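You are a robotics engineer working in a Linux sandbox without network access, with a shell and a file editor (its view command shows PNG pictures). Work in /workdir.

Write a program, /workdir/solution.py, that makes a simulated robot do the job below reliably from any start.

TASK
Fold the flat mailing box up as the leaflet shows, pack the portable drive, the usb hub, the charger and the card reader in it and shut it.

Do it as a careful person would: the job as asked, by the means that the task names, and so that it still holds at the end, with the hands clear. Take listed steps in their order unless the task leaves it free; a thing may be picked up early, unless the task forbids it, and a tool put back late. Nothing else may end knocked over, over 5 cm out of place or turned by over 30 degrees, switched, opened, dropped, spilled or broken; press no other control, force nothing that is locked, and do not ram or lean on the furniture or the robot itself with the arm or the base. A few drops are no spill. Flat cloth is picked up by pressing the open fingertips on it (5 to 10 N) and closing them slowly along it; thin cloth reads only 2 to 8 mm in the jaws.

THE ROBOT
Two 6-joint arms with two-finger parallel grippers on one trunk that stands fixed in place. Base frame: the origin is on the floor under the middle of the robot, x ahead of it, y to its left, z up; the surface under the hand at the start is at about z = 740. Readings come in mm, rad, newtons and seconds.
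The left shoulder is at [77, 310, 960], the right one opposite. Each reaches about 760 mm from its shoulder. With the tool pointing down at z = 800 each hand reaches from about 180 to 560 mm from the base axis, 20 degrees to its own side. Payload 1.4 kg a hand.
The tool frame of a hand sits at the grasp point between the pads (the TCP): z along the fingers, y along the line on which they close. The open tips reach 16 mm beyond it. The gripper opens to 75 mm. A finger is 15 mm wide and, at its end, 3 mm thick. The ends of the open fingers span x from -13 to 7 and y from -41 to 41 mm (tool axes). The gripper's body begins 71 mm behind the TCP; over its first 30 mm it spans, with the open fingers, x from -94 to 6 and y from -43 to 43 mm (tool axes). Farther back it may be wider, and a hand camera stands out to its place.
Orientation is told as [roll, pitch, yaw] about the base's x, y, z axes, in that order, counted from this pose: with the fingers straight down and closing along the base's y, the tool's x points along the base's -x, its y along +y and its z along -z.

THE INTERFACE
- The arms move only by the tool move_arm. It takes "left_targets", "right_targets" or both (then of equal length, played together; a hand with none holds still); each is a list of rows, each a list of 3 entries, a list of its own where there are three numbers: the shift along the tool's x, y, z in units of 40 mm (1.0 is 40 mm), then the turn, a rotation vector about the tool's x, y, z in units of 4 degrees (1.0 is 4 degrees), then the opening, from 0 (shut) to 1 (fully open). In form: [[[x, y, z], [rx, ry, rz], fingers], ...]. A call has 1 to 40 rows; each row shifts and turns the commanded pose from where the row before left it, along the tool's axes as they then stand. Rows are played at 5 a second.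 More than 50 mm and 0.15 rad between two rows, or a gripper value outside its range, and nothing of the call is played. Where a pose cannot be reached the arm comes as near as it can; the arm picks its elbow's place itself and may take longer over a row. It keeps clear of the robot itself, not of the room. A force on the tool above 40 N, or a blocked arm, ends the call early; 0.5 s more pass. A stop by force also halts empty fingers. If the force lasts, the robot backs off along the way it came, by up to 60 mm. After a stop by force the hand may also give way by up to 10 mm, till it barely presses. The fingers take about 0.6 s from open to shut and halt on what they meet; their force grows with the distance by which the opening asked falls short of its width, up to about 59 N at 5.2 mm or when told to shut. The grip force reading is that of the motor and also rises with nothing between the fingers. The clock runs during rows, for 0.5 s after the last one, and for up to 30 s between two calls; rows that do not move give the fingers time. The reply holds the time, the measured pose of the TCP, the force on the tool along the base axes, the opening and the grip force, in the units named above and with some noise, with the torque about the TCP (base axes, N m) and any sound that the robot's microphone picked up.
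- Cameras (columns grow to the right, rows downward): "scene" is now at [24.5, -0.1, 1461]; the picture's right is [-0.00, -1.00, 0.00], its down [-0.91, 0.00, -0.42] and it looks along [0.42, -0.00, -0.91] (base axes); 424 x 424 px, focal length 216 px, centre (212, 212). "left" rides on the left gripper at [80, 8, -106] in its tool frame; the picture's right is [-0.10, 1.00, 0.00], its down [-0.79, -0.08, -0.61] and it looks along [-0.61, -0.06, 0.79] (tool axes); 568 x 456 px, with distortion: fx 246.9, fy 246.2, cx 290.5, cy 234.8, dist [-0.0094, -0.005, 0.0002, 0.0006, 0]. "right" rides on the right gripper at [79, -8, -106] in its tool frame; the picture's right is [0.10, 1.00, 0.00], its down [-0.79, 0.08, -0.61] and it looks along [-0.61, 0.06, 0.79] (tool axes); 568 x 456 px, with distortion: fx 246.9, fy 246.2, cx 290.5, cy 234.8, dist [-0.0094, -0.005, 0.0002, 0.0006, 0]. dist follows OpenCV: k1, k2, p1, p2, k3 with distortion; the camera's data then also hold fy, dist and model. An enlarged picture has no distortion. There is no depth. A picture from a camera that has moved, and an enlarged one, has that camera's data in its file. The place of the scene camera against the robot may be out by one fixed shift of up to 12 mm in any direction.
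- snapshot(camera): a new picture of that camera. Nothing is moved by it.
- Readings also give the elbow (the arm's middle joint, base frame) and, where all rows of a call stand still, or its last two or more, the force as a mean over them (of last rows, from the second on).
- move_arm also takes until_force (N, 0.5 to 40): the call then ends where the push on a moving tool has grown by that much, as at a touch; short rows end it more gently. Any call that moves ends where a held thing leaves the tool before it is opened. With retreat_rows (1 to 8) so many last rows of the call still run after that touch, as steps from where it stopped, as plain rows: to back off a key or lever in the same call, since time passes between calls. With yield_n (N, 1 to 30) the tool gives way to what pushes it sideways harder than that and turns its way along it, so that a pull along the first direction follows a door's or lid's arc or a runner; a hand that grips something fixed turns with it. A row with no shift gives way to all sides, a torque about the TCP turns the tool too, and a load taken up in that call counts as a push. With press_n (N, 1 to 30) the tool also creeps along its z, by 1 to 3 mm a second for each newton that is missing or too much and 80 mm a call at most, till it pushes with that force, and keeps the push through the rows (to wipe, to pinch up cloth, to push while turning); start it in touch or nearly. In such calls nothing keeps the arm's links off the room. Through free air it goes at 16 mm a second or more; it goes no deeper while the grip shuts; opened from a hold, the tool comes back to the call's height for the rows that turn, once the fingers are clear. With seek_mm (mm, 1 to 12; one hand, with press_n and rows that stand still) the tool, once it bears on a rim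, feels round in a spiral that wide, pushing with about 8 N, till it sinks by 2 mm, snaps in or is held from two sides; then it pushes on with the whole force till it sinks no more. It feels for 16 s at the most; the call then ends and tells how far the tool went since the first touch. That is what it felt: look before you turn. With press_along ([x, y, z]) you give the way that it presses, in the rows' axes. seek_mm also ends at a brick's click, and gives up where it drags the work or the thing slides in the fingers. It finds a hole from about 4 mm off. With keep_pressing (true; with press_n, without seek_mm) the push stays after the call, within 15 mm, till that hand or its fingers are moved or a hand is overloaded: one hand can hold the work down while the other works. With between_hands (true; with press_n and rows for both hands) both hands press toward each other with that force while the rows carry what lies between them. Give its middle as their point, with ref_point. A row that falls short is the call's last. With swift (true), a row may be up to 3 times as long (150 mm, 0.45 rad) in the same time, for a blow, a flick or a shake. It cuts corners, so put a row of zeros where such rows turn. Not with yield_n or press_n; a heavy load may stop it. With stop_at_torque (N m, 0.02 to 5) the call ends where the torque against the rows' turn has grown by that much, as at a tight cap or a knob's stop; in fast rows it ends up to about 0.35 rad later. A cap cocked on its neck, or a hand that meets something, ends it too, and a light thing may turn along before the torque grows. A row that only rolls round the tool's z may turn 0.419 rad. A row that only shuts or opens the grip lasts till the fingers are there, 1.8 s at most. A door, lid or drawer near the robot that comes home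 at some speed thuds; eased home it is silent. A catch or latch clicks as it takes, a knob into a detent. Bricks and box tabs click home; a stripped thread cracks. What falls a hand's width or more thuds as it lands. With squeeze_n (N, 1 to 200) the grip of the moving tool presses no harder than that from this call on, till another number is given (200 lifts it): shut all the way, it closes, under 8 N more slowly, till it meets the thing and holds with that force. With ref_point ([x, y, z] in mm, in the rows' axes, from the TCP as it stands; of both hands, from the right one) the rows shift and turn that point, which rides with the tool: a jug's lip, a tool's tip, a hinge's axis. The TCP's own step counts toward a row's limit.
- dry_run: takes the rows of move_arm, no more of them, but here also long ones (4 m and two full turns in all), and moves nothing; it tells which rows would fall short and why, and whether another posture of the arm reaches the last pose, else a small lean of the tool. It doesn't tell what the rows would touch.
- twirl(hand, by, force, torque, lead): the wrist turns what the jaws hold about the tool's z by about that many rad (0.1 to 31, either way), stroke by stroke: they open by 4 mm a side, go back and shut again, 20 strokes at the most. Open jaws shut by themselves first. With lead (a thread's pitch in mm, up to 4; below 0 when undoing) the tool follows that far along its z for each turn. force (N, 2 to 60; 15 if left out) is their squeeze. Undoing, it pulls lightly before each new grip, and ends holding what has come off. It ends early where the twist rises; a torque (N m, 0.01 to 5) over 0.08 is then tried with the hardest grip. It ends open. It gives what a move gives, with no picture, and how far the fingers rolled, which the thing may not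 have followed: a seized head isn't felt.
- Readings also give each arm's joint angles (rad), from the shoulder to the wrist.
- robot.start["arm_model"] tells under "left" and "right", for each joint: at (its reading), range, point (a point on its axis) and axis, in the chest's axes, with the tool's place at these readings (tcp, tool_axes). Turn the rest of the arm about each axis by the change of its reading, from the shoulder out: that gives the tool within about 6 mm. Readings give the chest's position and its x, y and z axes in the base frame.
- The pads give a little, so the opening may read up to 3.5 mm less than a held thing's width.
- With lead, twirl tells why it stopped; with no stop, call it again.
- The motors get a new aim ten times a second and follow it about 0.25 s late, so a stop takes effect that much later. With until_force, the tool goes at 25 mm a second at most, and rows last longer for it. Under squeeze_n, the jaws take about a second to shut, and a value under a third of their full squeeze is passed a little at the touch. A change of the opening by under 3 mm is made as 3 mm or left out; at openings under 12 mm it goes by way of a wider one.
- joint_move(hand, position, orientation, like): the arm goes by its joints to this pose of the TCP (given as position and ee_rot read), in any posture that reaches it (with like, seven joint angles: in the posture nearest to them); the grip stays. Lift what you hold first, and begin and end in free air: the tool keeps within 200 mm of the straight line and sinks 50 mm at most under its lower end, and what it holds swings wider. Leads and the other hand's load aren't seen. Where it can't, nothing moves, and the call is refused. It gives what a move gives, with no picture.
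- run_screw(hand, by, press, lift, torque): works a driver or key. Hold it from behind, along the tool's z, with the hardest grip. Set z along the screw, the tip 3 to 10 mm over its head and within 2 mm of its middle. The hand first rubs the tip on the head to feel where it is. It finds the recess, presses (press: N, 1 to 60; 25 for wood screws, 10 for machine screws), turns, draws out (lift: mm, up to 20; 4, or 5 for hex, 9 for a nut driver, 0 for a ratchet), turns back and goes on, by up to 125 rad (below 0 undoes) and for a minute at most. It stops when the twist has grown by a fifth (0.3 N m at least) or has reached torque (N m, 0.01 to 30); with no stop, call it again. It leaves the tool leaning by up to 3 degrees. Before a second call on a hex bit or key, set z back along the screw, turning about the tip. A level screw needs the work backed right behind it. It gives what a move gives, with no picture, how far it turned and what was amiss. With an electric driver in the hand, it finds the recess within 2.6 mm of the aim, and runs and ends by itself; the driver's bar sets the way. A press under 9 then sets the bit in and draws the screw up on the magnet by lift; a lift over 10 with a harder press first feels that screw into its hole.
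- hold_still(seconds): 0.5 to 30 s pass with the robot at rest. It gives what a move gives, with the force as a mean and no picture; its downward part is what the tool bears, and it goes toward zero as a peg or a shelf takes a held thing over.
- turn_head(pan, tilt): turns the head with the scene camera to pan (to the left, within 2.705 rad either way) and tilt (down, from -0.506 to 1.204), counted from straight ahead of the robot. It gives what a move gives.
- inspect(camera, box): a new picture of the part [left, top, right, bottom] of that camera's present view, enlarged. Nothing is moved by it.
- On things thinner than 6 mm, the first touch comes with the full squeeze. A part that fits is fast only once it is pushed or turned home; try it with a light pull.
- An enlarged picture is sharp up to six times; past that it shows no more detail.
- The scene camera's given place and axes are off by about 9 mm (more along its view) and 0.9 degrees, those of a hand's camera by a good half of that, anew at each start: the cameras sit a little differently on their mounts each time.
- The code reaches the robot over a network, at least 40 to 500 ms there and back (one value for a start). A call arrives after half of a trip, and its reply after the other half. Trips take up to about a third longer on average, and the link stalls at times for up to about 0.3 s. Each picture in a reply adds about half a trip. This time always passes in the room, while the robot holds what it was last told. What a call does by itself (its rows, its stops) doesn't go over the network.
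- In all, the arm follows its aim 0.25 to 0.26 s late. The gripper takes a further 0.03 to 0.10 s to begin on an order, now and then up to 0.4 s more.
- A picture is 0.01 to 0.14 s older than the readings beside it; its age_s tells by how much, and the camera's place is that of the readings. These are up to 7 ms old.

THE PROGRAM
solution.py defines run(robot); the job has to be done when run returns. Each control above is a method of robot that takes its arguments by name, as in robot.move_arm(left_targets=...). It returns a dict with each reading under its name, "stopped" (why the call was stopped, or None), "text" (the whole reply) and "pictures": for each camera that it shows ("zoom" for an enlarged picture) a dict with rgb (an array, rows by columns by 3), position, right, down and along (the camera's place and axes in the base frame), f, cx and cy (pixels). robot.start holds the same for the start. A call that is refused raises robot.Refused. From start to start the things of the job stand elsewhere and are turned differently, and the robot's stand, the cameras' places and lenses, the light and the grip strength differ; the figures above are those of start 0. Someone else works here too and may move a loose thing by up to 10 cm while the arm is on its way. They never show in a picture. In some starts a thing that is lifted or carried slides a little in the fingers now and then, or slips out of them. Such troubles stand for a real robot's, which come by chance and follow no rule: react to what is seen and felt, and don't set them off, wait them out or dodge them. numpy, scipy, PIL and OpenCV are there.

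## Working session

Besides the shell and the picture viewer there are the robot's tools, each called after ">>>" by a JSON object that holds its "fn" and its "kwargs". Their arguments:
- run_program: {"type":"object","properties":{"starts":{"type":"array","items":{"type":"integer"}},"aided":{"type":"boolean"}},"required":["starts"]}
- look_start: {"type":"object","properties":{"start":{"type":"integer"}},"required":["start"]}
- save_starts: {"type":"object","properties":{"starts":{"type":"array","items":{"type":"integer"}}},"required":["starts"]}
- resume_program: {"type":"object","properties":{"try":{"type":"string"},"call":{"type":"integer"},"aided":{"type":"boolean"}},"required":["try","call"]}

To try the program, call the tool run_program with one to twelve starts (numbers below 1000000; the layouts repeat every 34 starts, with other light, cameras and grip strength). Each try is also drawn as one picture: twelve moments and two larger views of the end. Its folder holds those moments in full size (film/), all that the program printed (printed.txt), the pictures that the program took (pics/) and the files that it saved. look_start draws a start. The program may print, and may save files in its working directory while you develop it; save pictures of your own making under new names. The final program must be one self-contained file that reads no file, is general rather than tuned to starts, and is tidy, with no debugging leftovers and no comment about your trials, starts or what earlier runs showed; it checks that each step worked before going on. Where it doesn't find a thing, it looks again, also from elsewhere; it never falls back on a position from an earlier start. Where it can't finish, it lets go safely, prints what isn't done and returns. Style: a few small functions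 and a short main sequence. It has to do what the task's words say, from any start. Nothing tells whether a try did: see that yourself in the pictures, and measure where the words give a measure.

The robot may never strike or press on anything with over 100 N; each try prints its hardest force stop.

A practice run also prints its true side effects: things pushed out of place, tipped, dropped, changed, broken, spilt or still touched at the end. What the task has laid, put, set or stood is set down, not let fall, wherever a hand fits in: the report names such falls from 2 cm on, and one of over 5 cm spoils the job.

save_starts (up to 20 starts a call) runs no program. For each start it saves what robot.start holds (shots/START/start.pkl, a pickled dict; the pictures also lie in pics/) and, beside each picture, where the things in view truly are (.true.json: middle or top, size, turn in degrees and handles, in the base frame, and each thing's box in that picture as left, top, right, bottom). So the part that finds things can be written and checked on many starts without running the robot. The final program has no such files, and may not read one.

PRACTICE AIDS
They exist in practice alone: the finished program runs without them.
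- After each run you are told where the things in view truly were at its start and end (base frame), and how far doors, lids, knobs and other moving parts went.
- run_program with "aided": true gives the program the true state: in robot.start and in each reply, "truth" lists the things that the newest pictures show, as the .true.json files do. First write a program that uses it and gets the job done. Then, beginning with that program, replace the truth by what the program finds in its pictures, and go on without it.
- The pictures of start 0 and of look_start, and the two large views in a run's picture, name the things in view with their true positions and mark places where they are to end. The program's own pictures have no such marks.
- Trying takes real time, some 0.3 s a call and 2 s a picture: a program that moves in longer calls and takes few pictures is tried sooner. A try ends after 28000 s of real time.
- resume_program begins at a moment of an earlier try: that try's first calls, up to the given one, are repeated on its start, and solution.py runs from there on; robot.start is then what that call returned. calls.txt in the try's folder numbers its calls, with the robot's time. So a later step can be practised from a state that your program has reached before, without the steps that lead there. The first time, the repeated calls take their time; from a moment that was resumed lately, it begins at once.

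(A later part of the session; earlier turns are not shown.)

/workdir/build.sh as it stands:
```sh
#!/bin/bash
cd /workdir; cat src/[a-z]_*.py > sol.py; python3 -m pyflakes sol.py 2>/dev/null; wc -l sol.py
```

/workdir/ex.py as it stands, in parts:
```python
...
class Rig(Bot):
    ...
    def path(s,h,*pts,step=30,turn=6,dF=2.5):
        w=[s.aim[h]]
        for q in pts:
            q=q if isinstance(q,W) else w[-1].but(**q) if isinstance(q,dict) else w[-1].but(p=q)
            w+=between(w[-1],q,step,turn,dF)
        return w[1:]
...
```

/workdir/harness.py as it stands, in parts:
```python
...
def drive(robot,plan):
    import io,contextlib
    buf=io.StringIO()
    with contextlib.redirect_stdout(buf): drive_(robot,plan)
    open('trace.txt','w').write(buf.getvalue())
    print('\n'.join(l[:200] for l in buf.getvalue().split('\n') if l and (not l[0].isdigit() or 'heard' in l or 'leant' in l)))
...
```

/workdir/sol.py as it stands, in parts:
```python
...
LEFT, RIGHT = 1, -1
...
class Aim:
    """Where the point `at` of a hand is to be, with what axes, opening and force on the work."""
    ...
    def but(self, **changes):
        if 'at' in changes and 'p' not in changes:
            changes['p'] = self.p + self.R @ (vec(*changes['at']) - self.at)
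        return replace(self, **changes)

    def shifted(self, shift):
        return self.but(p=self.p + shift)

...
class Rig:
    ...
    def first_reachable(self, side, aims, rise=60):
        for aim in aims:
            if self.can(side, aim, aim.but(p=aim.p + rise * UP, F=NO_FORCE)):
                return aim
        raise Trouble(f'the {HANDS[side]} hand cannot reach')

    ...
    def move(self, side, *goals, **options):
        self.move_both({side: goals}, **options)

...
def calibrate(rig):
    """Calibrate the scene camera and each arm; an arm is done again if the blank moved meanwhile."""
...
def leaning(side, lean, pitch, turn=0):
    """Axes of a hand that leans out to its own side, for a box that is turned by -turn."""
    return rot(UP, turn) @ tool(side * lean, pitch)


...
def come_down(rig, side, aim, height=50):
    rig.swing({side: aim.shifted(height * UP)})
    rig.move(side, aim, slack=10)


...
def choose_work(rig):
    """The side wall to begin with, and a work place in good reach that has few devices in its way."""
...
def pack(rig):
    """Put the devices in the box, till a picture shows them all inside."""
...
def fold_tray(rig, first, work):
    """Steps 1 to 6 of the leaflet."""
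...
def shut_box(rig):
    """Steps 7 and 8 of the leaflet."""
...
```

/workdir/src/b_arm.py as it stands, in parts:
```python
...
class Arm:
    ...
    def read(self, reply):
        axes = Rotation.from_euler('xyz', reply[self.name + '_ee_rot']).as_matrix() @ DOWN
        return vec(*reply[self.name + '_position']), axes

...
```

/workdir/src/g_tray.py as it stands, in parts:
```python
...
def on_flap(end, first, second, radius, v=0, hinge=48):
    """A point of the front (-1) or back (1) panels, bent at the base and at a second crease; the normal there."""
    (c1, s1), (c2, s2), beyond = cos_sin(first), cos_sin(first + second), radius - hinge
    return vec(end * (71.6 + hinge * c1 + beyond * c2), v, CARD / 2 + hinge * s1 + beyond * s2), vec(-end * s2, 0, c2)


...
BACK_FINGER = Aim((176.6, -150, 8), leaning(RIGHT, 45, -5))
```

```bash
cd /workdir && cat src/g_tray.py src/h_items.py
```

```text
# ------------------------------------------------------------------------------------ steps 2 to 6
# Card springs back by about half of what it is folded, so every crease is folded well past its goal.

def side_is_up(box, side):
    return box.folds['side', side] > 68


def pry_side(rig, side, height):
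    """Push on a flat side wall's cut edge and lift it by friction, so that a finger fits under it."""
    inward, held = -side * V, rig.aim(-side).F

    def edge(angle, push, lift):
        up, normal = wall_axes(side, angle)
        return dict(p=vec(0, side * SIDE_WALL, height) + 45 * up, F=lift * normal - push * up)

    rig.move_both({side: [edge(0, 13, -3)], -side: [dict(F=held - 6.5 * inward)]}, force_step=2)
    rig.move(side, edge(0, 13, 0), edge(10, 13, 3), *[edge(angle, 13, 5) for angle in (20, 30, 40, 48)],
             step=1.5, force_step=1, slack=99)
    rig.move_both({side: [edge(35, 3, 1), dict(p=(0, side * 155, 20), F=NO_FORCE)], -side: [dict(F=held)]},
                  step=8, force_step=3)


def fold_side(rig, side):
    """One hand holds the base down; the other gets under the side wall and folds it right over."""
    def under(angle, force, radius=36, inwards=0):
        up, normal = wall_axes(side, angle)
        return dict(p=vec(0, side * (SIDE_WALL + 2 * up[2]), CARD / 2 - 3 * normal[2]) + radius * up,
                    F=force * normal - inwards * up)

    hold_down(rig, -side, (0, -side * 58, CARD), 22, 15, -10)
    height = touch_table(rig, side, side_finger(side), -side * 8 * V)
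    if rig.box.folds['side', side] < 20:
        pry_side(rig, side, height)
    rig.move(side, dict(p=(0, side * 153, height + 2), R=leaning(side, 30, 0), F=NO_FORCE),
             dict(p=(0, side * 145, height + 2), F=-side * 3 * V), step=6)
    rig.move(side, under(20, 4, 41, 4), under(30, 4, 40, 4), under(45, 5, 38, 2), under(60, 5),
             dict(under(70, 4), R=leaning(side, 20, 0)), step=5)
    rig.move(side, *[under(angle, 4) for angle in range(80, 131, 10)], under(140, 8), under(150, 15),
             under(164, 22), step=8)
    rig.move(side, under(130, 2), under(110, 0), (0, side * 110, 70), step=12, force_step=4)
    lift_off(rig, -side)
    rig.box.folds |= {('side', side): 83, ('front ear', side): -36, ('back ear', side): -36}


def side_finger(side):
    return Aim((0, side * 155, 0), leaning(side, -2, 0), at=(0, -2 * side, 16))


def turn_ear(rig, side, end, start, flipped=False):
    """Take an ear between the nearly shut fingers and turn it as far as the wrist goes; tell where it rests."""
    up, inward = wall_axes(side, 82)
    axis, crease = np.cross(end * U, inward), vec(68.2 * end, side * SIDE_WALL, CARD / 2) + 26 * up
    radius, pitch = (35, -18) if flipped else (35, -10) if end > 0 else (47, 0)

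    def fork(angle, opening, force=0, ahead=0):
        axes = tool(side * 8, pitch * np.clip((110 - angle) / 70, 0, 1), 180 * flipped)
        return Aim(crease + rot(axis, angle) @ U * end * radius + inward * np.clip(angle / 10 - 10, 0, 5),
                   rot(axis, angle + ahead) @ axes, opening, force * rot(axis, angle) @ inward, (3, 0, 16))

    def loose(angle, opening):
        return rig.first_reachable(side, (fork(angle, opening, 0, ahead) for ahead in range(0, 33, 3)), 45)

    come_down(rig, side, loose(start, 36 if flipped else 48), 45)
    angles = [angle for angle in np.arange(start + 25, 161, 5) if rig.can(side, fork(angle, 6, 1.5))]
    if not angles:
        raise Trouble('the wrist cannot turn the ear')
    rig.move(side, loose(start + 5, 24), loose(start + 12, 12), loose(start + 20, 6), turn=7)
    rig.move(side, *[fork(angle, 6, 1.5) for angle in angles], turn=7)
    rest = 0.57 * (angles[-1] - 10)
    rig.move(side, *[loose(angle, 6) for angle in np.linspace(angles[-1], rest, 6)], dict(g=30),
             loose(rest, 30).shifted(45 * UP), turn=8)
    return rest


def pinch_back_ear(rig, side):
    """Pinch a back ear flat against its side wall."""
    up, inward = wall_axes(side, 85)

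    def jaws(angle, outside, shut=False):
        c, s = cos_sin(angle)
        gap = 34 * s + outside + CARD
        return Aim(vec(68.2 + 34 * c, side * SIDE_WALL, CARD / 2) + 24 * up + inward * (gap / 2 - outside - 1.3),
                   leaning(side, 5, -8), 0 if shut else gap, at=(6.5, 0, 16))

    come_down(rig, side, jaws(55, 12), 40)
    rig.move(side, jaws(70, 10), jaws(90, 8), jaws(110, 5), jaws(130, 2), jaws(145, 0), jaws(160, 0),
             *[jaws(175, 0, True)] * 4, step=8)
    rig.move(side, jaws(160, 2), jaws(145, 3), *[jaws(angle, 4) for angle in (130, 110, 90, 75)], step=10)
    rig.move(side, rig.aim(side).p + 45 * UP)


def ear_is_in(box, name, side):
    return box.folds[name, side] > 70


def fold_ears(rig, side):
    """One hand holds the box by its wall; the other folds the ears of the opposite wall in."""
    folds = rig.box.folds
    grip_wall(rig, -side, side_grip(-side, 10), 3)
    if not ear_is_in(rig.box, 'back ear', side):
        if folds['back ear', side] < 60:
            turn_ear(rig, side, 1, max(folds['back ear', side] - 5, -22))
        pinch_back_ear(rig, side)
        folds['back ear', side] = 90
    if not ear_is_in(rig.box, 'front ear', side):
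        if folds['front ear', side] < 28:
            folds['front ear', side] = turn_ear(rig, side, -1, max(folds['front ear', side] - 5, -22))
        folds['front ear', side] = turn_ear(rig, side, -1, folds['front ear', side], flipped=True)
    release_wall(rig, -side)


def on_flap(end, first, second, radius, v=0, hinge=48):
    """A point of the front (-1) or back (1) panels, bent at the base and at a second crease; the normal there."""
    (c1, s1), (c2, s2), beyond = cos_sin(first), cos_sin(first + second), radius - hinge
    return vec(end * (71.6 + hinge * c1 + beyond * c2), v, CARD / 2 + hinge * s1 + beyond * s2), vec(-end * s2, 0, c2)


def raise_front(rig):
    """Push sideways on the front panels' cut edge and lift them by friction till the wall is upright."""
    def edge(front, top, push, lift=0, out=0):
        point, normal = on_flap(-1, front, top, 80, -97 - out)
        return dict(p=point + (height + contact - CARD / 2) * UP, F=push * V + lift * normal)

    hold_down(rig, LEFT, (0, 33, CARD), 24, 22, 3)
    held = rig.aim(LEFT).F
    height = touch_table(rig, RIGHT, Aim((-151.6, -106, 0), leaning(RIGHT, 8, 7), at=(0, 2, 16)), 5 * V)
    contact = max(0, -1.5 - height)
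    first = dict(edge(0, 0, 12, -3), at=(0, 2, 16 - contact))
    rig.move_both({RIGHT: [first], LEFT: [dict(F=held - 6 * V)]}, force_step=2)
    rig.move(RIGHT, edge(10, 0, 12, 3.5), step=2.5, force_step=0.7)
    for front, top in ((25, 0), (40, 0), (55, 3), (70, 6), (83, 10)):
        rig.move(RIGHT, edge(front, top, 12 + top / 20, 3.5 + top / 18), step=5, force_step=0.7, slack=120)
        if rig.tip(RIGHT)[1] > -77:
            break
    back = [edge(0.8 * front, 5, 6, 1), edge(0.6 * front, 4, 0, 0, 3), edge(0.6 * front, 4, 0, 0, 18)]
    rig.move_both({RIGHT: back, LEFT: [dict(F=held)]}, step=10, force_step=3)
    lift_off(rig, RIGHT)
    lift_off(rig, LEFT)
    rig.box.folds['front'] = 45


def is_rolled(box):
    return box.folds['front'] > 72 and box.folds['top'] + box.folds['inner'] > 150


def on_inner_wall(front, bend, opening, force=NO_FORCE):
    point, normal = on_flap(-1, front, bend, 87, -70)
    return Aim(point - 2.8 * normal, tool(yaw=90), opening, force, (0, -opening / 2 - 1.5, 16))


def lead_inner_wall(rig, most):
    """Lead the inner wall round the top of the front wall, unless that takes over so many N."""
    top, force, goal = vec(-69, -70, RIM), 4, None
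    for _ in range(20):
        u, _, z = rig.tip(RIGHT) - top
        angle = (np.degrees(np.arctan2(u, z)) + 90) % 360 - 90
        rig.box.folds |= dict(front=52, top=min(angle / 2, 40), inner=max(angle - 85, 0))
        if goal:
            force = np.clip(force + (goal - angle - 3) * 0.2, 4, 12)
        if angle > 142 or (angle < 100 and force > most):
            break
        goal = angle + 12
        c, s = cos_sin(goal)
        c2, s2 = cos_sin(max(angle + 6 + np.interp(angle, [60, 110], [8, 0]), 45))
        radius = np.interp(goal, [90, 130, 175], [37, 36, 34])
        rig.move(RIGHT, dict(p=top + radius * vec(s, 0, c), F=force * vec(c2, 0, -s2)), step=4)
    return angle > 142


def roll_inner_wall(rig):
    """With open jaws astride the front wall, roll the inner wall into the box.

    Where the ears get pushed in and prop it up, the hand eases off so that they spring back.
    """
    folds = rig.box.folds
    front, bend = min(folds['front'], 55), min(folds['top'] + folds['inner'], 40)
    come_down(rig, RIGHT, on_inner_wall(front, bend, 0).shifted(-16 * U), 40)
    rig.move(RIGHT, on_inner_wall(front + 10, bend, 0, U), step=6)
    for most in (7, 9, 11, 12):
        rig.move(RIGHT, on_inner_wall(76, bend + 5, 30, (2, 0, -bend / 30)),
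                 on_inner_wall(86, bend + 12, 50, (2.5, 0, -0.5 - bend / 16)), step=6)
        if lead_inner_wall(rig, most):
            return
        bend = folds['top'] + folds['inner']
        rig.move(RIGHT, on_inner_wall(84, bend + 15, 50, (1.5, 0, -2)), on_inner_wall(62, bend, 30), step=8)
    raise Trouble('the inner wall does not come down')


def squeeze_double_wall(rig):
    rig.move(RIGHT, dict(p=(-46, -70, 7), F=(-2.5, 0, -5)), dict(p=(-46, -70, 6), F=(-5, 0, 0)), step=3)
    for opening in (40, 32):
        rig.move(RIGHT, dict(p=(-46, -70, 6), g=opening, at=(0, -opening / 2 - 1.5, 16)), step=3)
    for _ in range(3):
        middle = -73 + min(rig.opening(RIGHT), 24) / 2
        rig.move(RIGHT, dict(p=(middle, -70, 7), g=0, at=TIP, F=NO_FORCE), step=3, squeeze_n=200)


def roll_front(rig):
    """One hand rolls the inner wall over and squeezes it upright; the other presses till its tabs click."""
    rig.clicks = 0
    hold_down(rig, LEFT, (42, 12, CARD), 24, 27, 0)
    roll_inner_wall(rig)
    squeeze_double_wall(rig)
    rig.move(LEFT, dict(F=NO_FORCE), (30, 58, 12), (22, 110, 80), force_step=5)
    hold_down(rig, LEFT, (-67, 70, RIM + 4), 28, 15, 5)
    for tries, squeeze in enumerate((20, 12, 8) + (200, 20, 12, 8, 4) * 2):
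        if tries < 3 or rig.clicks < 2:
            rig.move(RIGHT, dict(F=-5 * UP), dict(F=-15 * UP), squeeze_n=squeeze)
    rig.move_both({RIGHT: [dict(F=NO_FORCE)], LEFT: [dict(F=NO_FORCE), (-67, 90, 90)]}, force_step=5)
    rig.park(LEFT)
    rig.move(RIGHT, *[dict(g=19)] * 3, squeeze_n=200)
    rig.move(RIGHT, *[dict(g=45 if rig.clicks else 75)] * 3, rig.aim(RIGHT).p + 70 * UP)
    if rig.clicks:
        walls = ['front', 'top', 'inner', *itertools.product(('side', 'front ear'), HANDS)]
        rig.box.folds |= dict.fromkeys(walls, 90)


def raise_back(rig):
    """One hand tips the tray, so that a finger of the other gets under the lid and lifts the back wall."""
    axes = leaning(RIGHT, 45, -5)

    def under(angle, force, behind):
        point, normal = on_flap(1, angle, min(angle / 3, 6), 105, -110, 45)
        return Aim(point - behind * normal, axes, 0, force * normal)

    grip_wall(rig, LEFT, side_grip(LEFT, -30, 90))
    grip = rig.aim(LEFT)
    rig.move(LEFT, dict(p=grip.p + 34 * UP, F=0.6 * UP))
    come_down(rig, RIGHT, BACK_FINGER, 60)
    rig.move(RIGHT, BACK_FINGER.shifted(38 * V), step=10)
    rig.move_both({LEFT: [grip, dict(F=-8 * UP)], RIGHT: [under(8, 1.5, 0)]}, step=6)
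    rig.move(RIGHT, *[under(angle, 2.4, np.interp(angle, [0, 45, 90], [18, 16, 8]))
                      for angle in range(17, 99, 9)], step=10)
    rig.move(RIGHT, under(80, 1.5, 16), under(60, 0.5, 16), under(45, 0, 16), under(32, 0, 16),
             under(32, 0, 16).shifted(-48 * V), step=15)
    release_wall(rig, LEFT)
    rig.box.folds |= dict(back=38, lid=2)


BACK_FINGER = Aim((176.6, -150, 8), leaning(RIGHT, 45, -5))


# ------------------------------------------------------------------------------------ packing

HOVER, OVER_DEVICES, OVER_WALL = 90, 27, 53
TRAY = dict.fromkeys(['front', 'top', 'inner', *itertools.product(('side', 'front ear', 'back ear'), HANDS)], 90)


def find_device(rig, device, view):
    """Look for a device in the scene camera's picture, then with each hand's camera."""
    place, score = device.find(view)
    for side, x in itertools.product(HANDS, (330, 420)):
        if score < 0.55:
            rig.swing({side: Aim((x, 140 * side, TABLE + 170), tool(0, 20), 75).into(rig.box.place)})
            place, score = device.find(rig.hand_view(side))
            rig.park()
    if score < 0.55:
        raise GiveUp(f'finding the {device.name}')
    return place


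def widened(mask, margin):
    return cv2.dilate(np.uint8(mask), np.ones((2 * margin // CELL + 1,) * 2, np.uint8)) > 0


def hand_points(aim):
    balls = hand_balls(aim.g)
    return aim.p + (balls[:, :3] - aim.at) @ aim.R.T, balls[:, 3]


class Table:
    """Where the devices are, where the table is bare, and where other things stand on it."""

    def __init__(self, rig):
        view = rig.scene_view(table_corners())
        self.places = {device: find_device(rig, device, view) for device in DEVICES}
        shown = {device: from_above(view, view.cover([device.solid(place)], view.light.shape), 0, 0)
                 for device, place in self.places.items()}
        self.hidden = {device: widened(mask, 8) for device, mask in shown.items()}
        hue, blue, light = (cv2.blur(from_above(view, view.tones[..., k], 0, 9), (3, 3)) for k in range(3))
        self.bare = (abs(hue) < 0.05) & (abs(blue) < 0.055) & (light > -0.4)
        strange = ((blue > 0.13) | (blue < -0.45) | (hue > 0.4)) & (light < 2)
        self.clutter = np.float32(strange & ~widened(sum(shown.values()), 12))

    def lies_in(self, device, area):
        return np.any(area & device.mask(self.places[device]))

    def brushes(self, aim):
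        """How much of a hand comes down among the other things."""
        points, radii = hand_points(aim)
        depth = np.clip(1 - (points[:, 2] - radii - TABLE) / 92, 0, 1)
        return sample(self.clutter, (points - GRID[0, 0])[:, 1::-1] / CELL, 0) @ depth

    def spots(self, rig, device, area):
        """Handy bare places outside an area where a device has room however it is turned, the nearest first."""
        free = np.uint8((self.bare | self.hidden[device]) & ~widened(area, 4))
        room = CELL * cv2.distanceTransform(free, cv2.DIST_L2, 5) - np.hypot(device.length, device.width) / 2
        front = min(rig.box.place[0] - 100, *(place[0] for place in self.places.values()))
        handy = np.min([np.linalg.norm((GRID - arm.base)[..., :2], axis=-1) for arm in rig.arms.values()], 0) < 470
        points, place = GRID[::3, ::3][((room > 4) & handy & (GRID[..., 0] > front))[::3, ::3]], self.places[device]
        points = sorted(points, key=lambda point: norm((point - place)[:2]))
        return [vec(x, y, place[2] + turn) for x, y, _ in points[:150:3] for turn in (0, -40, 40, -80, 80)]


def is_inside(box, device, place):
    return np.all(abs(seen_from(box.place, device.solid(place))[:, :2]) < (72, 105))


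def slots(box, device, place):
    """Places in the box for a device that now lies at a place, its own slot first."""
    turn = (box.place[2] + device.slot[2] - place[2] + 90) % 180 - 90
    shifts = sorted(itertools.product(range(-24, 25, 4), repeat=2), key=norm)
    return [vec(*placed(box.place, (*np.add(device.slot[:2], shift), 0))[:2], place[2] + option)
            for shift in shifts for option in (turn, turn - np.copysign(180, turn))]


def carry_legs(box, device, start, goal):
    """Legs of (x, y, yaw, height) for a device: low all the way, but for where it crosses the box's wall."""
    stops = [(*start, 0), (*start, OVER_DEVICES), (*goal, OVER_DEVICES), (*goal, 0)]
    if is_inside(box, device, goal):
        gate = (*placed(box.place, np.copysign(170, seen_from(box.place, start)[1]) * V)[:2], goal[2])
        stops[2:] = (*gate, OVER_DEVICES), (*gate, OVER_WALL), (*goal, OVER_WALL), (*goal, CARD)
    stops = np.array(stops)
    counts = [int(max(norm((b - a)[:2]) / 22, abs(b - a)[2] / 5.9, abs(b - a)[3] / 12)) + 2
              for a, b in zip(stops, stops[1:])]
    return [np.linspace(a, b, count) for a, b, count in zip(stops, stops[1:], counts)]


def holding(grip, place, height=0):
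    return grip.shifted(height * UP).out_of(place)


class Move:
    """Plans and makes one move of a device, with the hand and the device clear of the box and the others."""

    def __init__(self, rig, table, device, box=None):
        self.rig, self.table, self.device, self.box = rig, table, device, box or rig.box
        self.start, walls = table.places[device], self.box.points()
        others = [other.points(place) for other, place in table.places.items() if other != device]
        self.obstacles = cKDTree(np.concatenate([walls[walls[:, 2] > TABLE + 6], *others]))

    def hand_fits(self, side, aim):
        points, radii = hand_points(aim)
        return (self.rig.arms[side].can(aim, 0.08) and min(points[:, 2] - radii) > TABLE
                and min(self.obstacles.query(points)[0] - radii) > 0)

    def can_come_down(self, side, grip, place):
        return all(self.hand_fits(side, holding(grip, place, height)) for height in (0, 30, 60, HOVER))

    def device_fits(self, stop):
        return self.obstacles.query(self.device.points(stop) + stop[3] * UP)[0].min() > 4.5

    def grips(self):
        """Hands and aims in the device's frame for taking it, the most upright and the least hemmed in first."""
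        def cost(side, grip):
            return (np.arccos(-grip.R[2, 2]) * 6 + abs(grip.p[0]) / 6 + self.table.brushes(grip.out_of(self.start))
                    + norm((self.start - self.rig.arms[side].base)[:2]) / 50)

        options = [(side, Aim((along, 0, 4 + abs(pitch) / 8), tool(0, pitch, turn), min(self.device.width + 22, 75),
                              at=(-3, 0, 16)))
                   for side in HANDS for turn in (0, 180) for pitch in range(-30, 31, 10) for along in (0, -12, 12)]
        return sorted((option for option in options if self.can_come_down(*option, self.start)),
                      key=lambda option: cost(*option))[:14]

    def plan(self, goals):
        """A hand, a grip and the first of the goals that the device can be carried to, or None."""
        grips = self.grips()
        for goal in goals if grips else ():
            stops = np.concatenate(carry_legs(self.box, self.device, self.start, goal)[1:])[::-1]
            for side, grip in grips if all(map(self.device_fits, stops[:-2])) else ():
                held = grip.but(g=self.device.width + 5)
                if (self.table.brushes(holding(held, goal)) < 1 and self.hand_fits(side, holding(held, goal, HOVER))
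                        and all(self.hand_fits(side, holding(held, stop, stop[3])) for stop in stops)):
                    return side, grip, goal
        return None

    def hover(self, side, grip):
        """Check with the hand's camera that the device is still at its place, and tell that place more exactly."""
        self.rig.swing({side: holding(grip.but(g=75), self.start, HOVER).into(self.box.place)})
        seen, score = self.device.find(self.rig.hand_view(side), self.start)
        if score < 0.5 or norm((seen - self.start)[:2]) > 15 or abs(seen[2] - self.start[2]) > 20:
            raise Trouble('it is not where it was')
        return seen

    def carry(self, side, grip, goal):
        """Take the device to a goal and set it down; if something is in the way, it goes back to where it lay."""
        def aims(stops, opening=0):
            return [holding(grip.but(g=opening), stop, stop[3]).into(self.box.place) for stop in stops]

        rig, start, way_back = self.rig, self.hover(side, grip), []
        rig.move(side, *aims([(*start, 30)], grip.g))
        rig.move(side, *aims([(*start, 0)], grip.g), step=10, slack=8)
        rig.move(side, dict(g=0))
        if abs(rig.opening(side) - self.device.width) > 6:
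            raise Trouble('the fingers missed it')
        for leg in carry_legs(self.box, self.device, start, goal):
            rig.move(side, *aims(leg[1:]), slack=99)
            way_back = [*leg[::-1], *way_back]
            if norm(rig.aim(side).p - rig.tip(side)) > 9:
                rig.move(side, *aims(way_back))
                break
        rig.move(side, dict(F=-2 * UP))
        rig.move(side, *[dict(g=rig.opening(side) + 7)] * 3, dict(F=NO_FORCE))
        rig.move(side, rig.aim(side).p + HOVER * UP, step=18)

    def draw(self):
        """Press on the device and slide it over bare table to where it is easier to take."""
        rig, device, start = self.rig, self.device, self.start
        side = LEFT if start[1] > self.box.place[1] else RIGHT
        free, handy = self.table.bare | self.table.hidden[device], vec(380, 240 * side, start[2])
        shifts = [rot(UP, angle) @ U * length for angle in range(0, 360, 15) for length in (30, 60, 90, 120)]
        shifts = [shift for shift in shifts if np.sum(device.mask(start, start + shift) & ~free) < 8]
        goal = min((start + shift for shift in shifts), key=lambda place: norm(place - handy), default=start)
        away = np.degrees(np.arctan2(*(start - rig.arms[side].base)[1::-1])) - start[2]
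        for pitch, turn in itertools.product((0, -15, 15, -30, 30, -40, -46), (0, 45, -45)):
            press = Aim((0, 0, device.height), tool(0, pitch, away + turn), at=(np.clip(-pitch, -7, 7), 0, 16))
            if self.can_come_down(side, press, start) and self.can_come_down(side, press, goal):
                seen = self.hover(side, press)
                first, last = (holding(press, place).into(self.box.place) for place in (seen, goal))
                pull = 3 * (last.p - first.p) / max(norm(last.p - first.p), 1)
                rig.move(side, *[first.shifted(height * UP) for height in (60, 40, 20, 10)])
                rig.move(side, first, dict(F=-5 * UP), step=5)
                rig.move(side, dict(F=pull - 5 * UP), last.p, step=10, slack=50)
                rig.move(side, dict(F=-3 * UP), dict(F=NO_FORCE), last.p + HOVER * UP)
                return
        raise Trouble('no hand reaches it')

    def make(self, goals):
        plan = self.plan(goals)
        attempt(self.rig, f'moving the {self.device.name}', (lambda: self.carry(*plan)) if plan else self.draw)


def work_area(box, first, work):
    """Mask of the table that the box and the fingers need, from where the box is now to its work place."""
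    parts = [(place, mirrored(BLANK)) for place in (box.place, *way_between([box.place, work]))]
    parts += [(work, rectangle(50, 70) + middle) for middle in ((183, -135), (10, -147 * first))]
    if not side_is_up(box, first):
        parts += [(box.place, rectangle(50, 70) + (10, 147 * first))]
    return widened(sum(grid_mask(placed(place, [(u, v, 0) for u, v in outline])) for place, outline in parts), 4)


def choose_work(rig):
    """The side wall to begin with, and a work place in good reach that has few devices in its way."""
    table, (x, y, _) = Table(rig), rig.box.place
    first = min(HANDS, key=lambda side: norm(placed(rig.box.place, 147 * side * V) - rig.arms[side].base))

    def cost(work):
        area = work_area(rig.box, first, work)
        blocked = sum(table.lies_in(device, area) for device in DEVICES)
        return blocked + abs(work[1] - y) / 200 + np.sum(table.clutter * area * (GRID[..., 0] > 230)) / 50

    return first, min((vec(np.clip(x, 351, 372), across, 0) for across in (-50, -25, 0, 25)), key=cost)


def clear_way(rig, first, work):
    """Move aside the devices that lie in the way, and fetch those that could not be packed from where they lie."""
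    tray, tries = Box(work, TRAY | dict(back=38)), dict.fromkeys(DEVICES, 4)

    def is_amiss(device):
        goals = slots(tray, device, table.places[device])[:2]
        return table.lies_in(device, area) or not Move(rig, table, device, tray).plan(goals)

    while True:
        table, area = Table(rig), work_area(rig.box, first, work)
        device = max(DEVICES, key=lambda device: tries[device] * is_amiss(device))
        if not (tries[device] and is_amiss(device)):
            return
        Move(rig, table, device).make(table.spots(rig, device, area))
        tries[device] -= 1


def pack(rig):
    """Put the devices in the box, till a picture shows them all inside."""
    for _ in range(4 * len(DEVICES)):
        table = Table(rig)
        left = [device for device in DEVICES if not is_inside(rig.box, device, table.places[device])]
        if not left:
            return
        Move(rig, table, left[0]).make(slots(rig.box, left[0], table.places[left[0]]))
    raise GiveUp('packing the ' + ' and the '.join(device.name for device in left))
```

```bash
cd /workdir && cat src/i_lid.py src/j_main.py; cat dry.py; cat last.sh pr.sh
```

```text
# ------------------------------------------------------------------------------------ steps 7 and 8

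LID_HINGE = vec(71.6, 0, 46.6)


def lay_lid_back(rig):
    """Hold the tray by its front wall and press the lid down, so that its flaps can be folded on the table."""
    def on_lid(angle, force, above=0):
        point, normal = on_flap(1, angle, 0, 115, -70)
        return Aim(point + (CARD / 2 + above) * normal, leaning(RIGHT, 15, -25), 0, -force * normal)

    now = rig.box.folds['back'] + 0.6 * rig.box.folds['lid']
    hold_down(rig, LEFT, (-68, 60, RIM + 1), 8, 20, 3)
    rig.swing({RIGHT: on_lid(now + 15, 0, 20)})
    rig.move(RIGHT, *[on_lid(angle, np.clip((now + 3 - angle) / 6, 0, 2.5)) for angle in np.arange(now + 6, 9, -10)],
             on_lid(4, 3), step=10)
    rig.move(RIGHT, on_lid(10, 0), on_lid(25, 0), on_lid(40, 0), step=15, force_step=4)
    lift_off(rig, LEFT)
    rig.box.folds |= dict(back=13, lid=0)


def sweep(rig, side, crease, inward, radius, axes, force, end):
    """Drive the fingertips round a crease from outside, with as much force as the card turns out to need."""
    goal = None
    for _ in range(18):
        off = rig.tip(side) - 0.8 * rig.aim(side).F * [1, 1, 0] - crease
        angle, distance = np.degrees(np.arctan2(off[2], -off @ inward)), np.hypot(off[2], off @ inward)
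        if angle > end - 3:
            return
        if goal:
            force = np.clip(force + (goal - angle - 4) * 0.1, 3.5, 14)
        goal = min(angle + 18, end + 1)
        (c, s), (c2, s2) = cos_sin(goal), cos_sin(max(angle + 9, 45))
        push = force * (s2 * inward + c2 * UP) + np.clip((radius - distance) * 0.3, -2, 2) * (s2 * UP - c2 * inward)
        rig.move(side, dict(p=crease + radius * (s * UP - c * inward) + 0.8 * push * [1, 1, 0], F=push, R=axes(goal)),
                 step=6, force_step=4, slack=40)
    raise Trouble('the flap does not fold')


def fold_flap(rig, side, name, crease, holder, pitch, force, end, turn=0):
    """Slip a finger under a flap of the lid, press the lid on the table and sweep the flap up and over."""
    inward, folded = rot(UP, turn) @ V * -side, rig.box.folds[name] > 20

    def axes(angle):
        return leaning(side, np.interp(angle, [40, 110], [45, 25]), pitch, turn)

    hold = reach_over(rig, -side, *holder, turn)
    beside = Aim(crease - 49 * inward + 8 * UP, axes(0), at=(3, 0, 16))
    come_down(rig, side, beside.shifted(12 * UP))
    rig.move(side, beside, beside.p + 19 * inward, step=8)
    rig.move(-side, hold.but(p=hold.p + 30 * UP, F=NO_FORCE))
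    rig.move_both({-side: [hold.but(F=-3 * UP)], side: [dict(F=(0.7 * inward + 1.5 * UP) * (not folded))]},
                  step=5, force_step=4)
    rig.move_both({-side: [hold], side: [dict(F=(2 * inward + 3 * UP) * (not folded))]}, force_step=4)
    crease = crease + inward * np.clip((rig.tip(-side) - hold.p) @ inward * 0.7, -5, 5)
    if folded:
        c, s = cos_sin(min(rig.box.folds[name], end) - 12)
        rig.move(side, dict(p=crease + 27 * (s * UP - c * inward), F=1.5 * inward + UP), step=6)
    sweep(rig, side, crease + UP * CARD / 2, inward, 27.5, axes, force - 1.5 * folded, end)
    if end > 110:
        rig.move(side, dict(p=crease + 27 * inward + 7 * UP, F=-22 * UP), step=4, force_step=3)
        away = [dict(p=crease + 23 * inward + 18 * UP, F=-3 * UP), dict(p=crease + 8 * inward + 32 * UP, F=NO_FORCE),
                crease - 8 * inward + 70 * UP]
    else:
        away = [dict(p=crease - 22 * inward + 20 * UP, F=NO_FORCE), crease - 45 * inward + 22 * UP,
                crease - 55 * inward + 70 * UP]
    rig.move(side, *away, step=12, force_step=5)
    lift_off(rig, -side)
    rig.box.folds[name] = 0.6 * (160 if end > 110 else end)


def fold_wing(rig, side):
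    fold_flap(rig, side, ('wing', side), vec(190, 97 * side, 0), ((180, -45 * side, 2), 15, 20, -28), -16, 6, 140)


def fold_tuck(rig):
    """The tuck is folded only half way: its spring is what later holds the lid shut."""
    fold_flap(rig, RIGHT, 'tuck', vec(251, 0, 0), ((183, 0, 2), 21, 35, -5), -5, 7.5, 80, turn=90)


def behind_lid(angle, force, behind=0, radius=118, lean=45):
    """The right fingertips on the lid's outer face; the angle counts the back wall's fold and the lid's."""
    back = np.interp(angle, [0, 20, 98], [0, 14, 90])
    point, normal = on_flap(1, back, angle - back, 45.3 + radius, 0, 45.3)
    return Aim(point - (CARD / 2 + behind) * normal, leaning(RIGHT, lean, -5, 90), 0, force * normal, (3, 0, 16))


def astride_tuck(slope, tuck, share=1):
    """One left finger on the lid, which slopes up by so much, and the other on the tuck."""
    (c, s), (c2, s2) = cos_sin(slope), cos_sin(tuck)
    along, down = vec(-c, 0, s), vec(-s, 0, -c)
    along_tuck, outward = c2 * along + s2 * down, s2 * along - c2 * down
    on_lid = LID_HINGE + 115 * along - 1.3 * down
    across = LID_HINGE + 134 * along + 27 * along_tuck + 1.3 * outward - on_lid
    push = share * 7.4 * np.clip((tuck - 52) / 50, 0, 1)
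    force = share * max(0.3, (0.28 - push * (0.027 + 0.134 * c2)) / 0.115) * down - push * outward
    y = across / norm(across)
    z = y * y[2] - UP
    axes = np.c_[np.cross(y, z) / norm(z), y, z / norm(z)]
    return Aim(on_lid + 0.8 * force * [1, 1, 0], axes, norm(across) - 1.5, force, (0, -norm(across) / 2 - 0.75, 16))


def behind_back_wall(force, out=0, height=35):
    return Aim((73 + out - 0.8 * force, 0, height), leaning(RIGHT, 30, -5, 90), 0, -force * U, (0, 2.5, 16))


def swing_lid_over(rig):
    """The left hand holds the front wall down while the right brings the lid over the tray."""
    now = max(0, rig.box.folds['back'] + rig.box.folds['lid'] - 20)
    hold_down(rig, LEFT, (-68, 0, RIM + 1), 10, 35, -5, 90)
    beyond, under = (behind_lid(now, 0, -8 * (now < 5), radius) for radius in (179, 111))
    come_down(rig, RIGHT, beyond, 70)
    rig.move(RIGHT, under, step=15)
    rig.move(RIGHT, *[behind_lid(angle, np.interp(angle, [85, 100], [2, 2.8]), np.interp(angle, [0, 45, 70], [10, 5, 0]))
                      for angle in np.arange(now + 20, 121, 10)], behind_lid(120, 2.8), step=12)
    rig.move(RIGHT, behind_lid(130, 3, 0, 105, 40), behind_lid(140, 3.6, 0, 85, 40), behind_lid(150, 4, 0, 72, 40), step=8)
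    rig.move(LEFT, dict(F=NO_FORCE), dict(p=(-105, 0, 64), at=TIP), (-125, 0, 125), force_step=5)


def shut_lid(rig):
    """The left hand takes the lid over and steers the tuck in, while the right keeps the box from sliding."""
    swing_lid_over(rig)
    over = astride_tuck(30, 50, 0)
    rig.move(LEFT, over.shifted(20 * UP), over.shifted(4 * UP))
    rig.move_both({LEFT: [astride_tuck(29, 52, 0.5), astride_tuck(28, 54)],
                   RIGHT: [behind_lid(150, 2, 0, 72, 40), behind_lid(150, 0, 10, 72, 40)]})
    rig.move(RIGHT, (50, 0, 110), behind_back_wall(0, 15, 70), behind_back_wall(0, 8))
    ease = np.zeros(3)
    for slope, tuck in ((27, 65), (25, 78), (23, 90), (22, 101), (19, 101), (16, 101), (13, 97), (10, 92)):
        aim = astride_tuck(slope, tuck)
        rig.move_both({LEFT: [aim.but(F=aim.F + ease)], RIGHT: [behind_back_wall(aim.F[0] + ease[0])]},
                      step=4, force_step=1)
        lag = {side: rig.aim(side).p - rig.tip(side) for side in HANDS}
        ease = np.clip(ease + vec(0.15 * (lag[LEFT] - lag[RIGHT])[0], 0, 0.1 * lag[LEFT][2]), -2, 2)
    slack = aim.but(p=aim.p - 0.8 * aim.F * [1, 1, 0], F=-1.5 * UP)
    rig.move_both({LEFT: [slack], RIGHT: [behind_back_wall(0, 3)]}, step=4, force_step=2)
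    rig.move(RIGHT, behind_back_wall(0, 15, 70), behind_lid(168, 0, 10, 85, 30), behind_lid(170, 3, 0, 85, 30))
    rig.move(LEFT, dict(F=NO_FORCE), slack.p + vec(-40, 0, 20), (-150, 0, 120))
    rig.move(RIGHT, behind_lid(175, 6, 0, 85, 30), behind_lid(180, 8, 0, 85, 30), dict(F=-12 * UP), step=6)
    lift_off(rig, RIGHT)
    rig.box.folds |= dict(back=88, lid=92, tuck=85)


# ------------------------------------------------------------------------------------ the job

ROOMY, TURNING, TURNED = vec(345, -10, 0), vec(345, 25, -45), vec(380, 60, -90)


def ensure(rig, what, is_done, act, unknown=(), tries=4):
    """Do a step and look at its result; do it again if it did not work."""
    for _ in range(tries):
        if not is_done():
            attempt(rig, what, act, unknown)
    if not is_done():
        raise GiveUp(what)


def keep_at(rig, *way):
    def is_there():
        return norm((rig.box.place - way[-1])[:2]) < 12 and abs(rig.box.place[2] - way[-1][2]) < 5
    ensure(rig, 'sliding the box into place', is_there, lambda: slide_box(rig, *way))


def fold_tray(rig, first, work):
    """Steps 1 to 6 of the leaflet."""
    box, folds = rig.box, rig.box.folds
    for side in (first, -first):
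        clear_way(rig, first, work)
        ensure(rig, 'folding the side walls up', lambda: side_is_up(box, side), lambda: fold_side(rig, side),
               [('side', side), ('front ear', side), ('back ear', side)])
        clear_way(rig, first, work)
        keep_at(rig, work)
    for side in HANDS:
        ears = [('front ear', side), ('back ear', side)]
        ensure(rig, 'folding the ears in', lambda: all(ear_is_in(box, *ear) for ear in ears),
               lambda: fold_ears(rig, side), [*ears, ('side', side)])
        keep_at(rig, work)
    ensure(rig, 'folding the front wall up', lambda: folds['front'] > 36, lambda: raise_front(rig), ['front'])
    keep_at(rig, work)
    ensure(rig, 'rolling the inner wall over', lambda: is_rolled(box), lambda: roll_front(rig), ['front'])
    clear_way(rig, first, work)
    ensure(rig, 'folding the back wall up', lambda: folds['back'] > 28, lambda: raise_back(rig), ['back', 'lid'])


def shut_box(rig):
    """Steps 7 and 8 of the leaflet."""
    folds = rig.box.folds
    keep_at(rig, ROOMY)
    ensure(rig, 'laying the lid back', lambda: folds['back'] < 22, lambda: lay_lid_back(rig), ['back', 'lid'])
    for side in HANDS:
        ensure(rig, 'folding the lid wings', lambda: folds['wing', side] > 86, lambda: fold_wing(rig, side),
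               [('wing', side), 'back'])
    keep_at(rig, TURNING, TURNED)
    ensure(rig, 'folding the tuck flap', lambda: folds['tuck'] > 36, lambda: fold_tuck(rig), ['tuck', 'back'])
    ensure(rig, 'shutting the lid', lambda: folds['back'] + folds['lid'] > 167, lambda: shut_lid(rig),
           ['back', 'lid'])


def run(robot):
    rig = Rig(robot)
    try:
        calibrate(rig)
        fold_tray(rig, *choose_work(rig))
        pack(rig)
        shut_box(rig)
        print('The box is folded, packed and shut.')
    except (GiveUp, Trouble, robot.Refused) as reason:
        print(f'Not done: {reason}, and the steps after it.')
        rig.let_go()
"""offline: run the steps with ideal arms and no vision; prints reach trouble and small gaps"""
from harness import *
import harness,fake2,json
def quiet(rig,*u): rig.park()
Rig.look=quiet; DRY.append(1); sol.clear_way=lambda *a:None
class F(fake2.Fake):
    def move_arm(s,**k):
        r=super().move_arm(**k)
        for h in('left','right'):
            if r[h+'_opening']<0.1 and any(f.function in('grip_wall','squeeze_double_wall','roll_front') for f in inspect.stack(0)): r[h+'_opening']=3
        r['text']='heard: click, click' if k.get('squeeze_n')==12 else 't:'; return r
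Rig.tip=lambda rig,side: rig.aim(side).p
def make(place,cal=0):
    rig=begin(F(0)); rig.box=Box(place); return rig
if __name__=='__main__':
    VERBOSE[0]=0
    if sys.argv[1]=='first':
      for n in range(20):
        t=[t for t in json.load(open(f'shots/{n}/pics/000_scene.true.json'))['things'] if t['name']=='flat mailing box'][0]
        rig=make(vec(*t['centre'][:2],t['yaw']+90)); rig.park()
        first=min(HANDS,key=lambda side:norm(placed(rig.box.place,147*side*V)-rig.arms[side].base)); print('--',n,rig.box.place,first)
        try:
            fold_side(rig,first); rig.park(); p=rig.box.place
            for y in (-50,25): rig.box.place=p; slide_box(rig,vec(np.clip(p[0],351,372),y,0)); rig.park()
        except Trouble as e: print('TROUBLE',e,[(f.name,f.lineno) for f in traceback.extract_tb(e.__traceback__)][1:4])
    else:
      for a in sys.argv[1:]:
        w=vec(*eval(a)); rig=make(w); print('--',w); rig.park()
        try: fold_tray(rig,RIGHT,w); shut_box(rig)
        except GiveUp as e: print('GIVEUP',e)
#!/bin/bash
# last.sh [cols size] : montage of the newest run's pictures
d=$(ls -d runs/* | tail -1); python3 mont.py tmp/a.png ${1:-4} ${2:-400} $(ls $d/pics/*.png | grep -v /000_ | tail -n ${3:-16}); echo $d; head -n ${4:-0} $d/printed.txt
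#!/bin/bash
d=$(ls -d runs/* | tail -1); sed -n ${1:-1},${2:-200}p $d/printed.txt | sed 's/[LR][BF]E=[0-9]* //g; s/[LR]S=[0-9]* //g; s/[IF]W=[0-9]* //g; s/WT=[0-9]* //'
```

```bash
cd /workdir && ./build.sh && time python3 dry.py 372,25,0 384,25,0 378,35,3 372,35,5 366,25,5 360,35,5 384,0,3 384,10,5 384,-50,-5 384,-60,5 2>&1 | grep -v "^[0-9]" | head -60
```

```text
1711 sol.py
-- [372.  25.   0.]
-- [384.  25.   0.]
-- [378.  35.   3.]
-- [372.  35.   5.]
folding the back wall up: a hand cannot reach
folding the back wall up: a hand cannot reach
folding the back wall up: a hand cannot reach
folding the back wall up: a hand cannot reach
GIVEUP folding the back wall up
-- [366.  25.   5.]
-- [360.  35.   5.]
-- [384.   0.   3.]
folding the back wall up: a hand cannot reach
folding the back wall up: a hand cannot reach
folding the back wall up: a hand cannot reach
folding the back wall up: a hand cannot reach
GIVEUP folding the back wall up
-- [384.  10.   5.]
folding the back wall up: a hand cannot reach
folding the back wall up: a hand cannot reach
folding the back wall up: a hand cannot reach
folding the back wall up: a hand cannot reach
GIVEUP folding the back wall up
-- [384. -50.  -5.]
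-- [384. -60.   5.]
folding the back wall up: a hand cannot reach
folding the back wall up: a hand cannot reach
folding the back wall up: a hand cannot reach
folding the back wall up: a hand cannot reach
GIVEUP folding the back wall up
real	0m57.504s
user	0m57.244s
sys	0m0.436s
```

```bash
cd /workdir && python3 - <<'E'
import re
p='src/g_tray.py'; s=open(p).read()
s=s.replace('''    axes = leaning(RIGHT, 45, -5)

    def under(angle, force, behind):
        point, normal = on_flap(1, angle, min(angle / 3, 6), 105, -110, 45)
        return Aim(point - behind * normal, axes, 0, force * normal)
''','''    beside = rig.first_reachable(RIGHT, (Aim((176.6, -150, 8), leaning(RIGHT, 45, -pitch))
                                         for pitch in range(5, 30, 4)))

    def under(angle, force, behind):
        point, normal = on_flap(1, angle, min(angle / 3, 6), 105, -110, 45)
        return beside.but(p=point - behind * normal, F=force * normal)
''')
s=s.replace('''    come_down(rig, RIGHT, BACK_FINGER, 60)
    rig.move(RIGHT, BACK_FINGER.shifted(38 * V), step=10)''','''    come_down(rig, RIGHT, beside, 60)
    rig.move(RIGHT, beside.shifted(38 * V), step=10)''')
s=s.replace('''BACK_FINGER = Aim((176.6, -150, 8), leaning(RIGHT, 45, -5))


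''','')
open(p,'w').write(s)
E
./build.sh; time python3 dry.py 372,35,5 384,0,3 384,10,5 384,-60,5 339,-50,5 339,25,-5 2>&1 | grep -v "^[0-9]" | head -40
cat > solution.py <<'E'
import sys; sys.path.insert(0,'/workdir')
from harness import *
def plan(rig):
    calibrate(rig)
    first,work=choose_work(rig); print('work',first,work)
    fold_tray(rig,first,work)
    pack(rig)
    shut_box(rig)
    print('ALL DONE')
def run(robot): drive(robot,plan)
E
```

```text
1709 sol.py
-- [372.  35.   5.]
-- [384.   0.   3.]
-- [384.  10.   5.]
-- [384. -60.   5.]
-- [339. -50.   5.]
-- [339.  25.  -5.]
real	0m28.666s
user	0m28.559s
sys	0m0.279s
```

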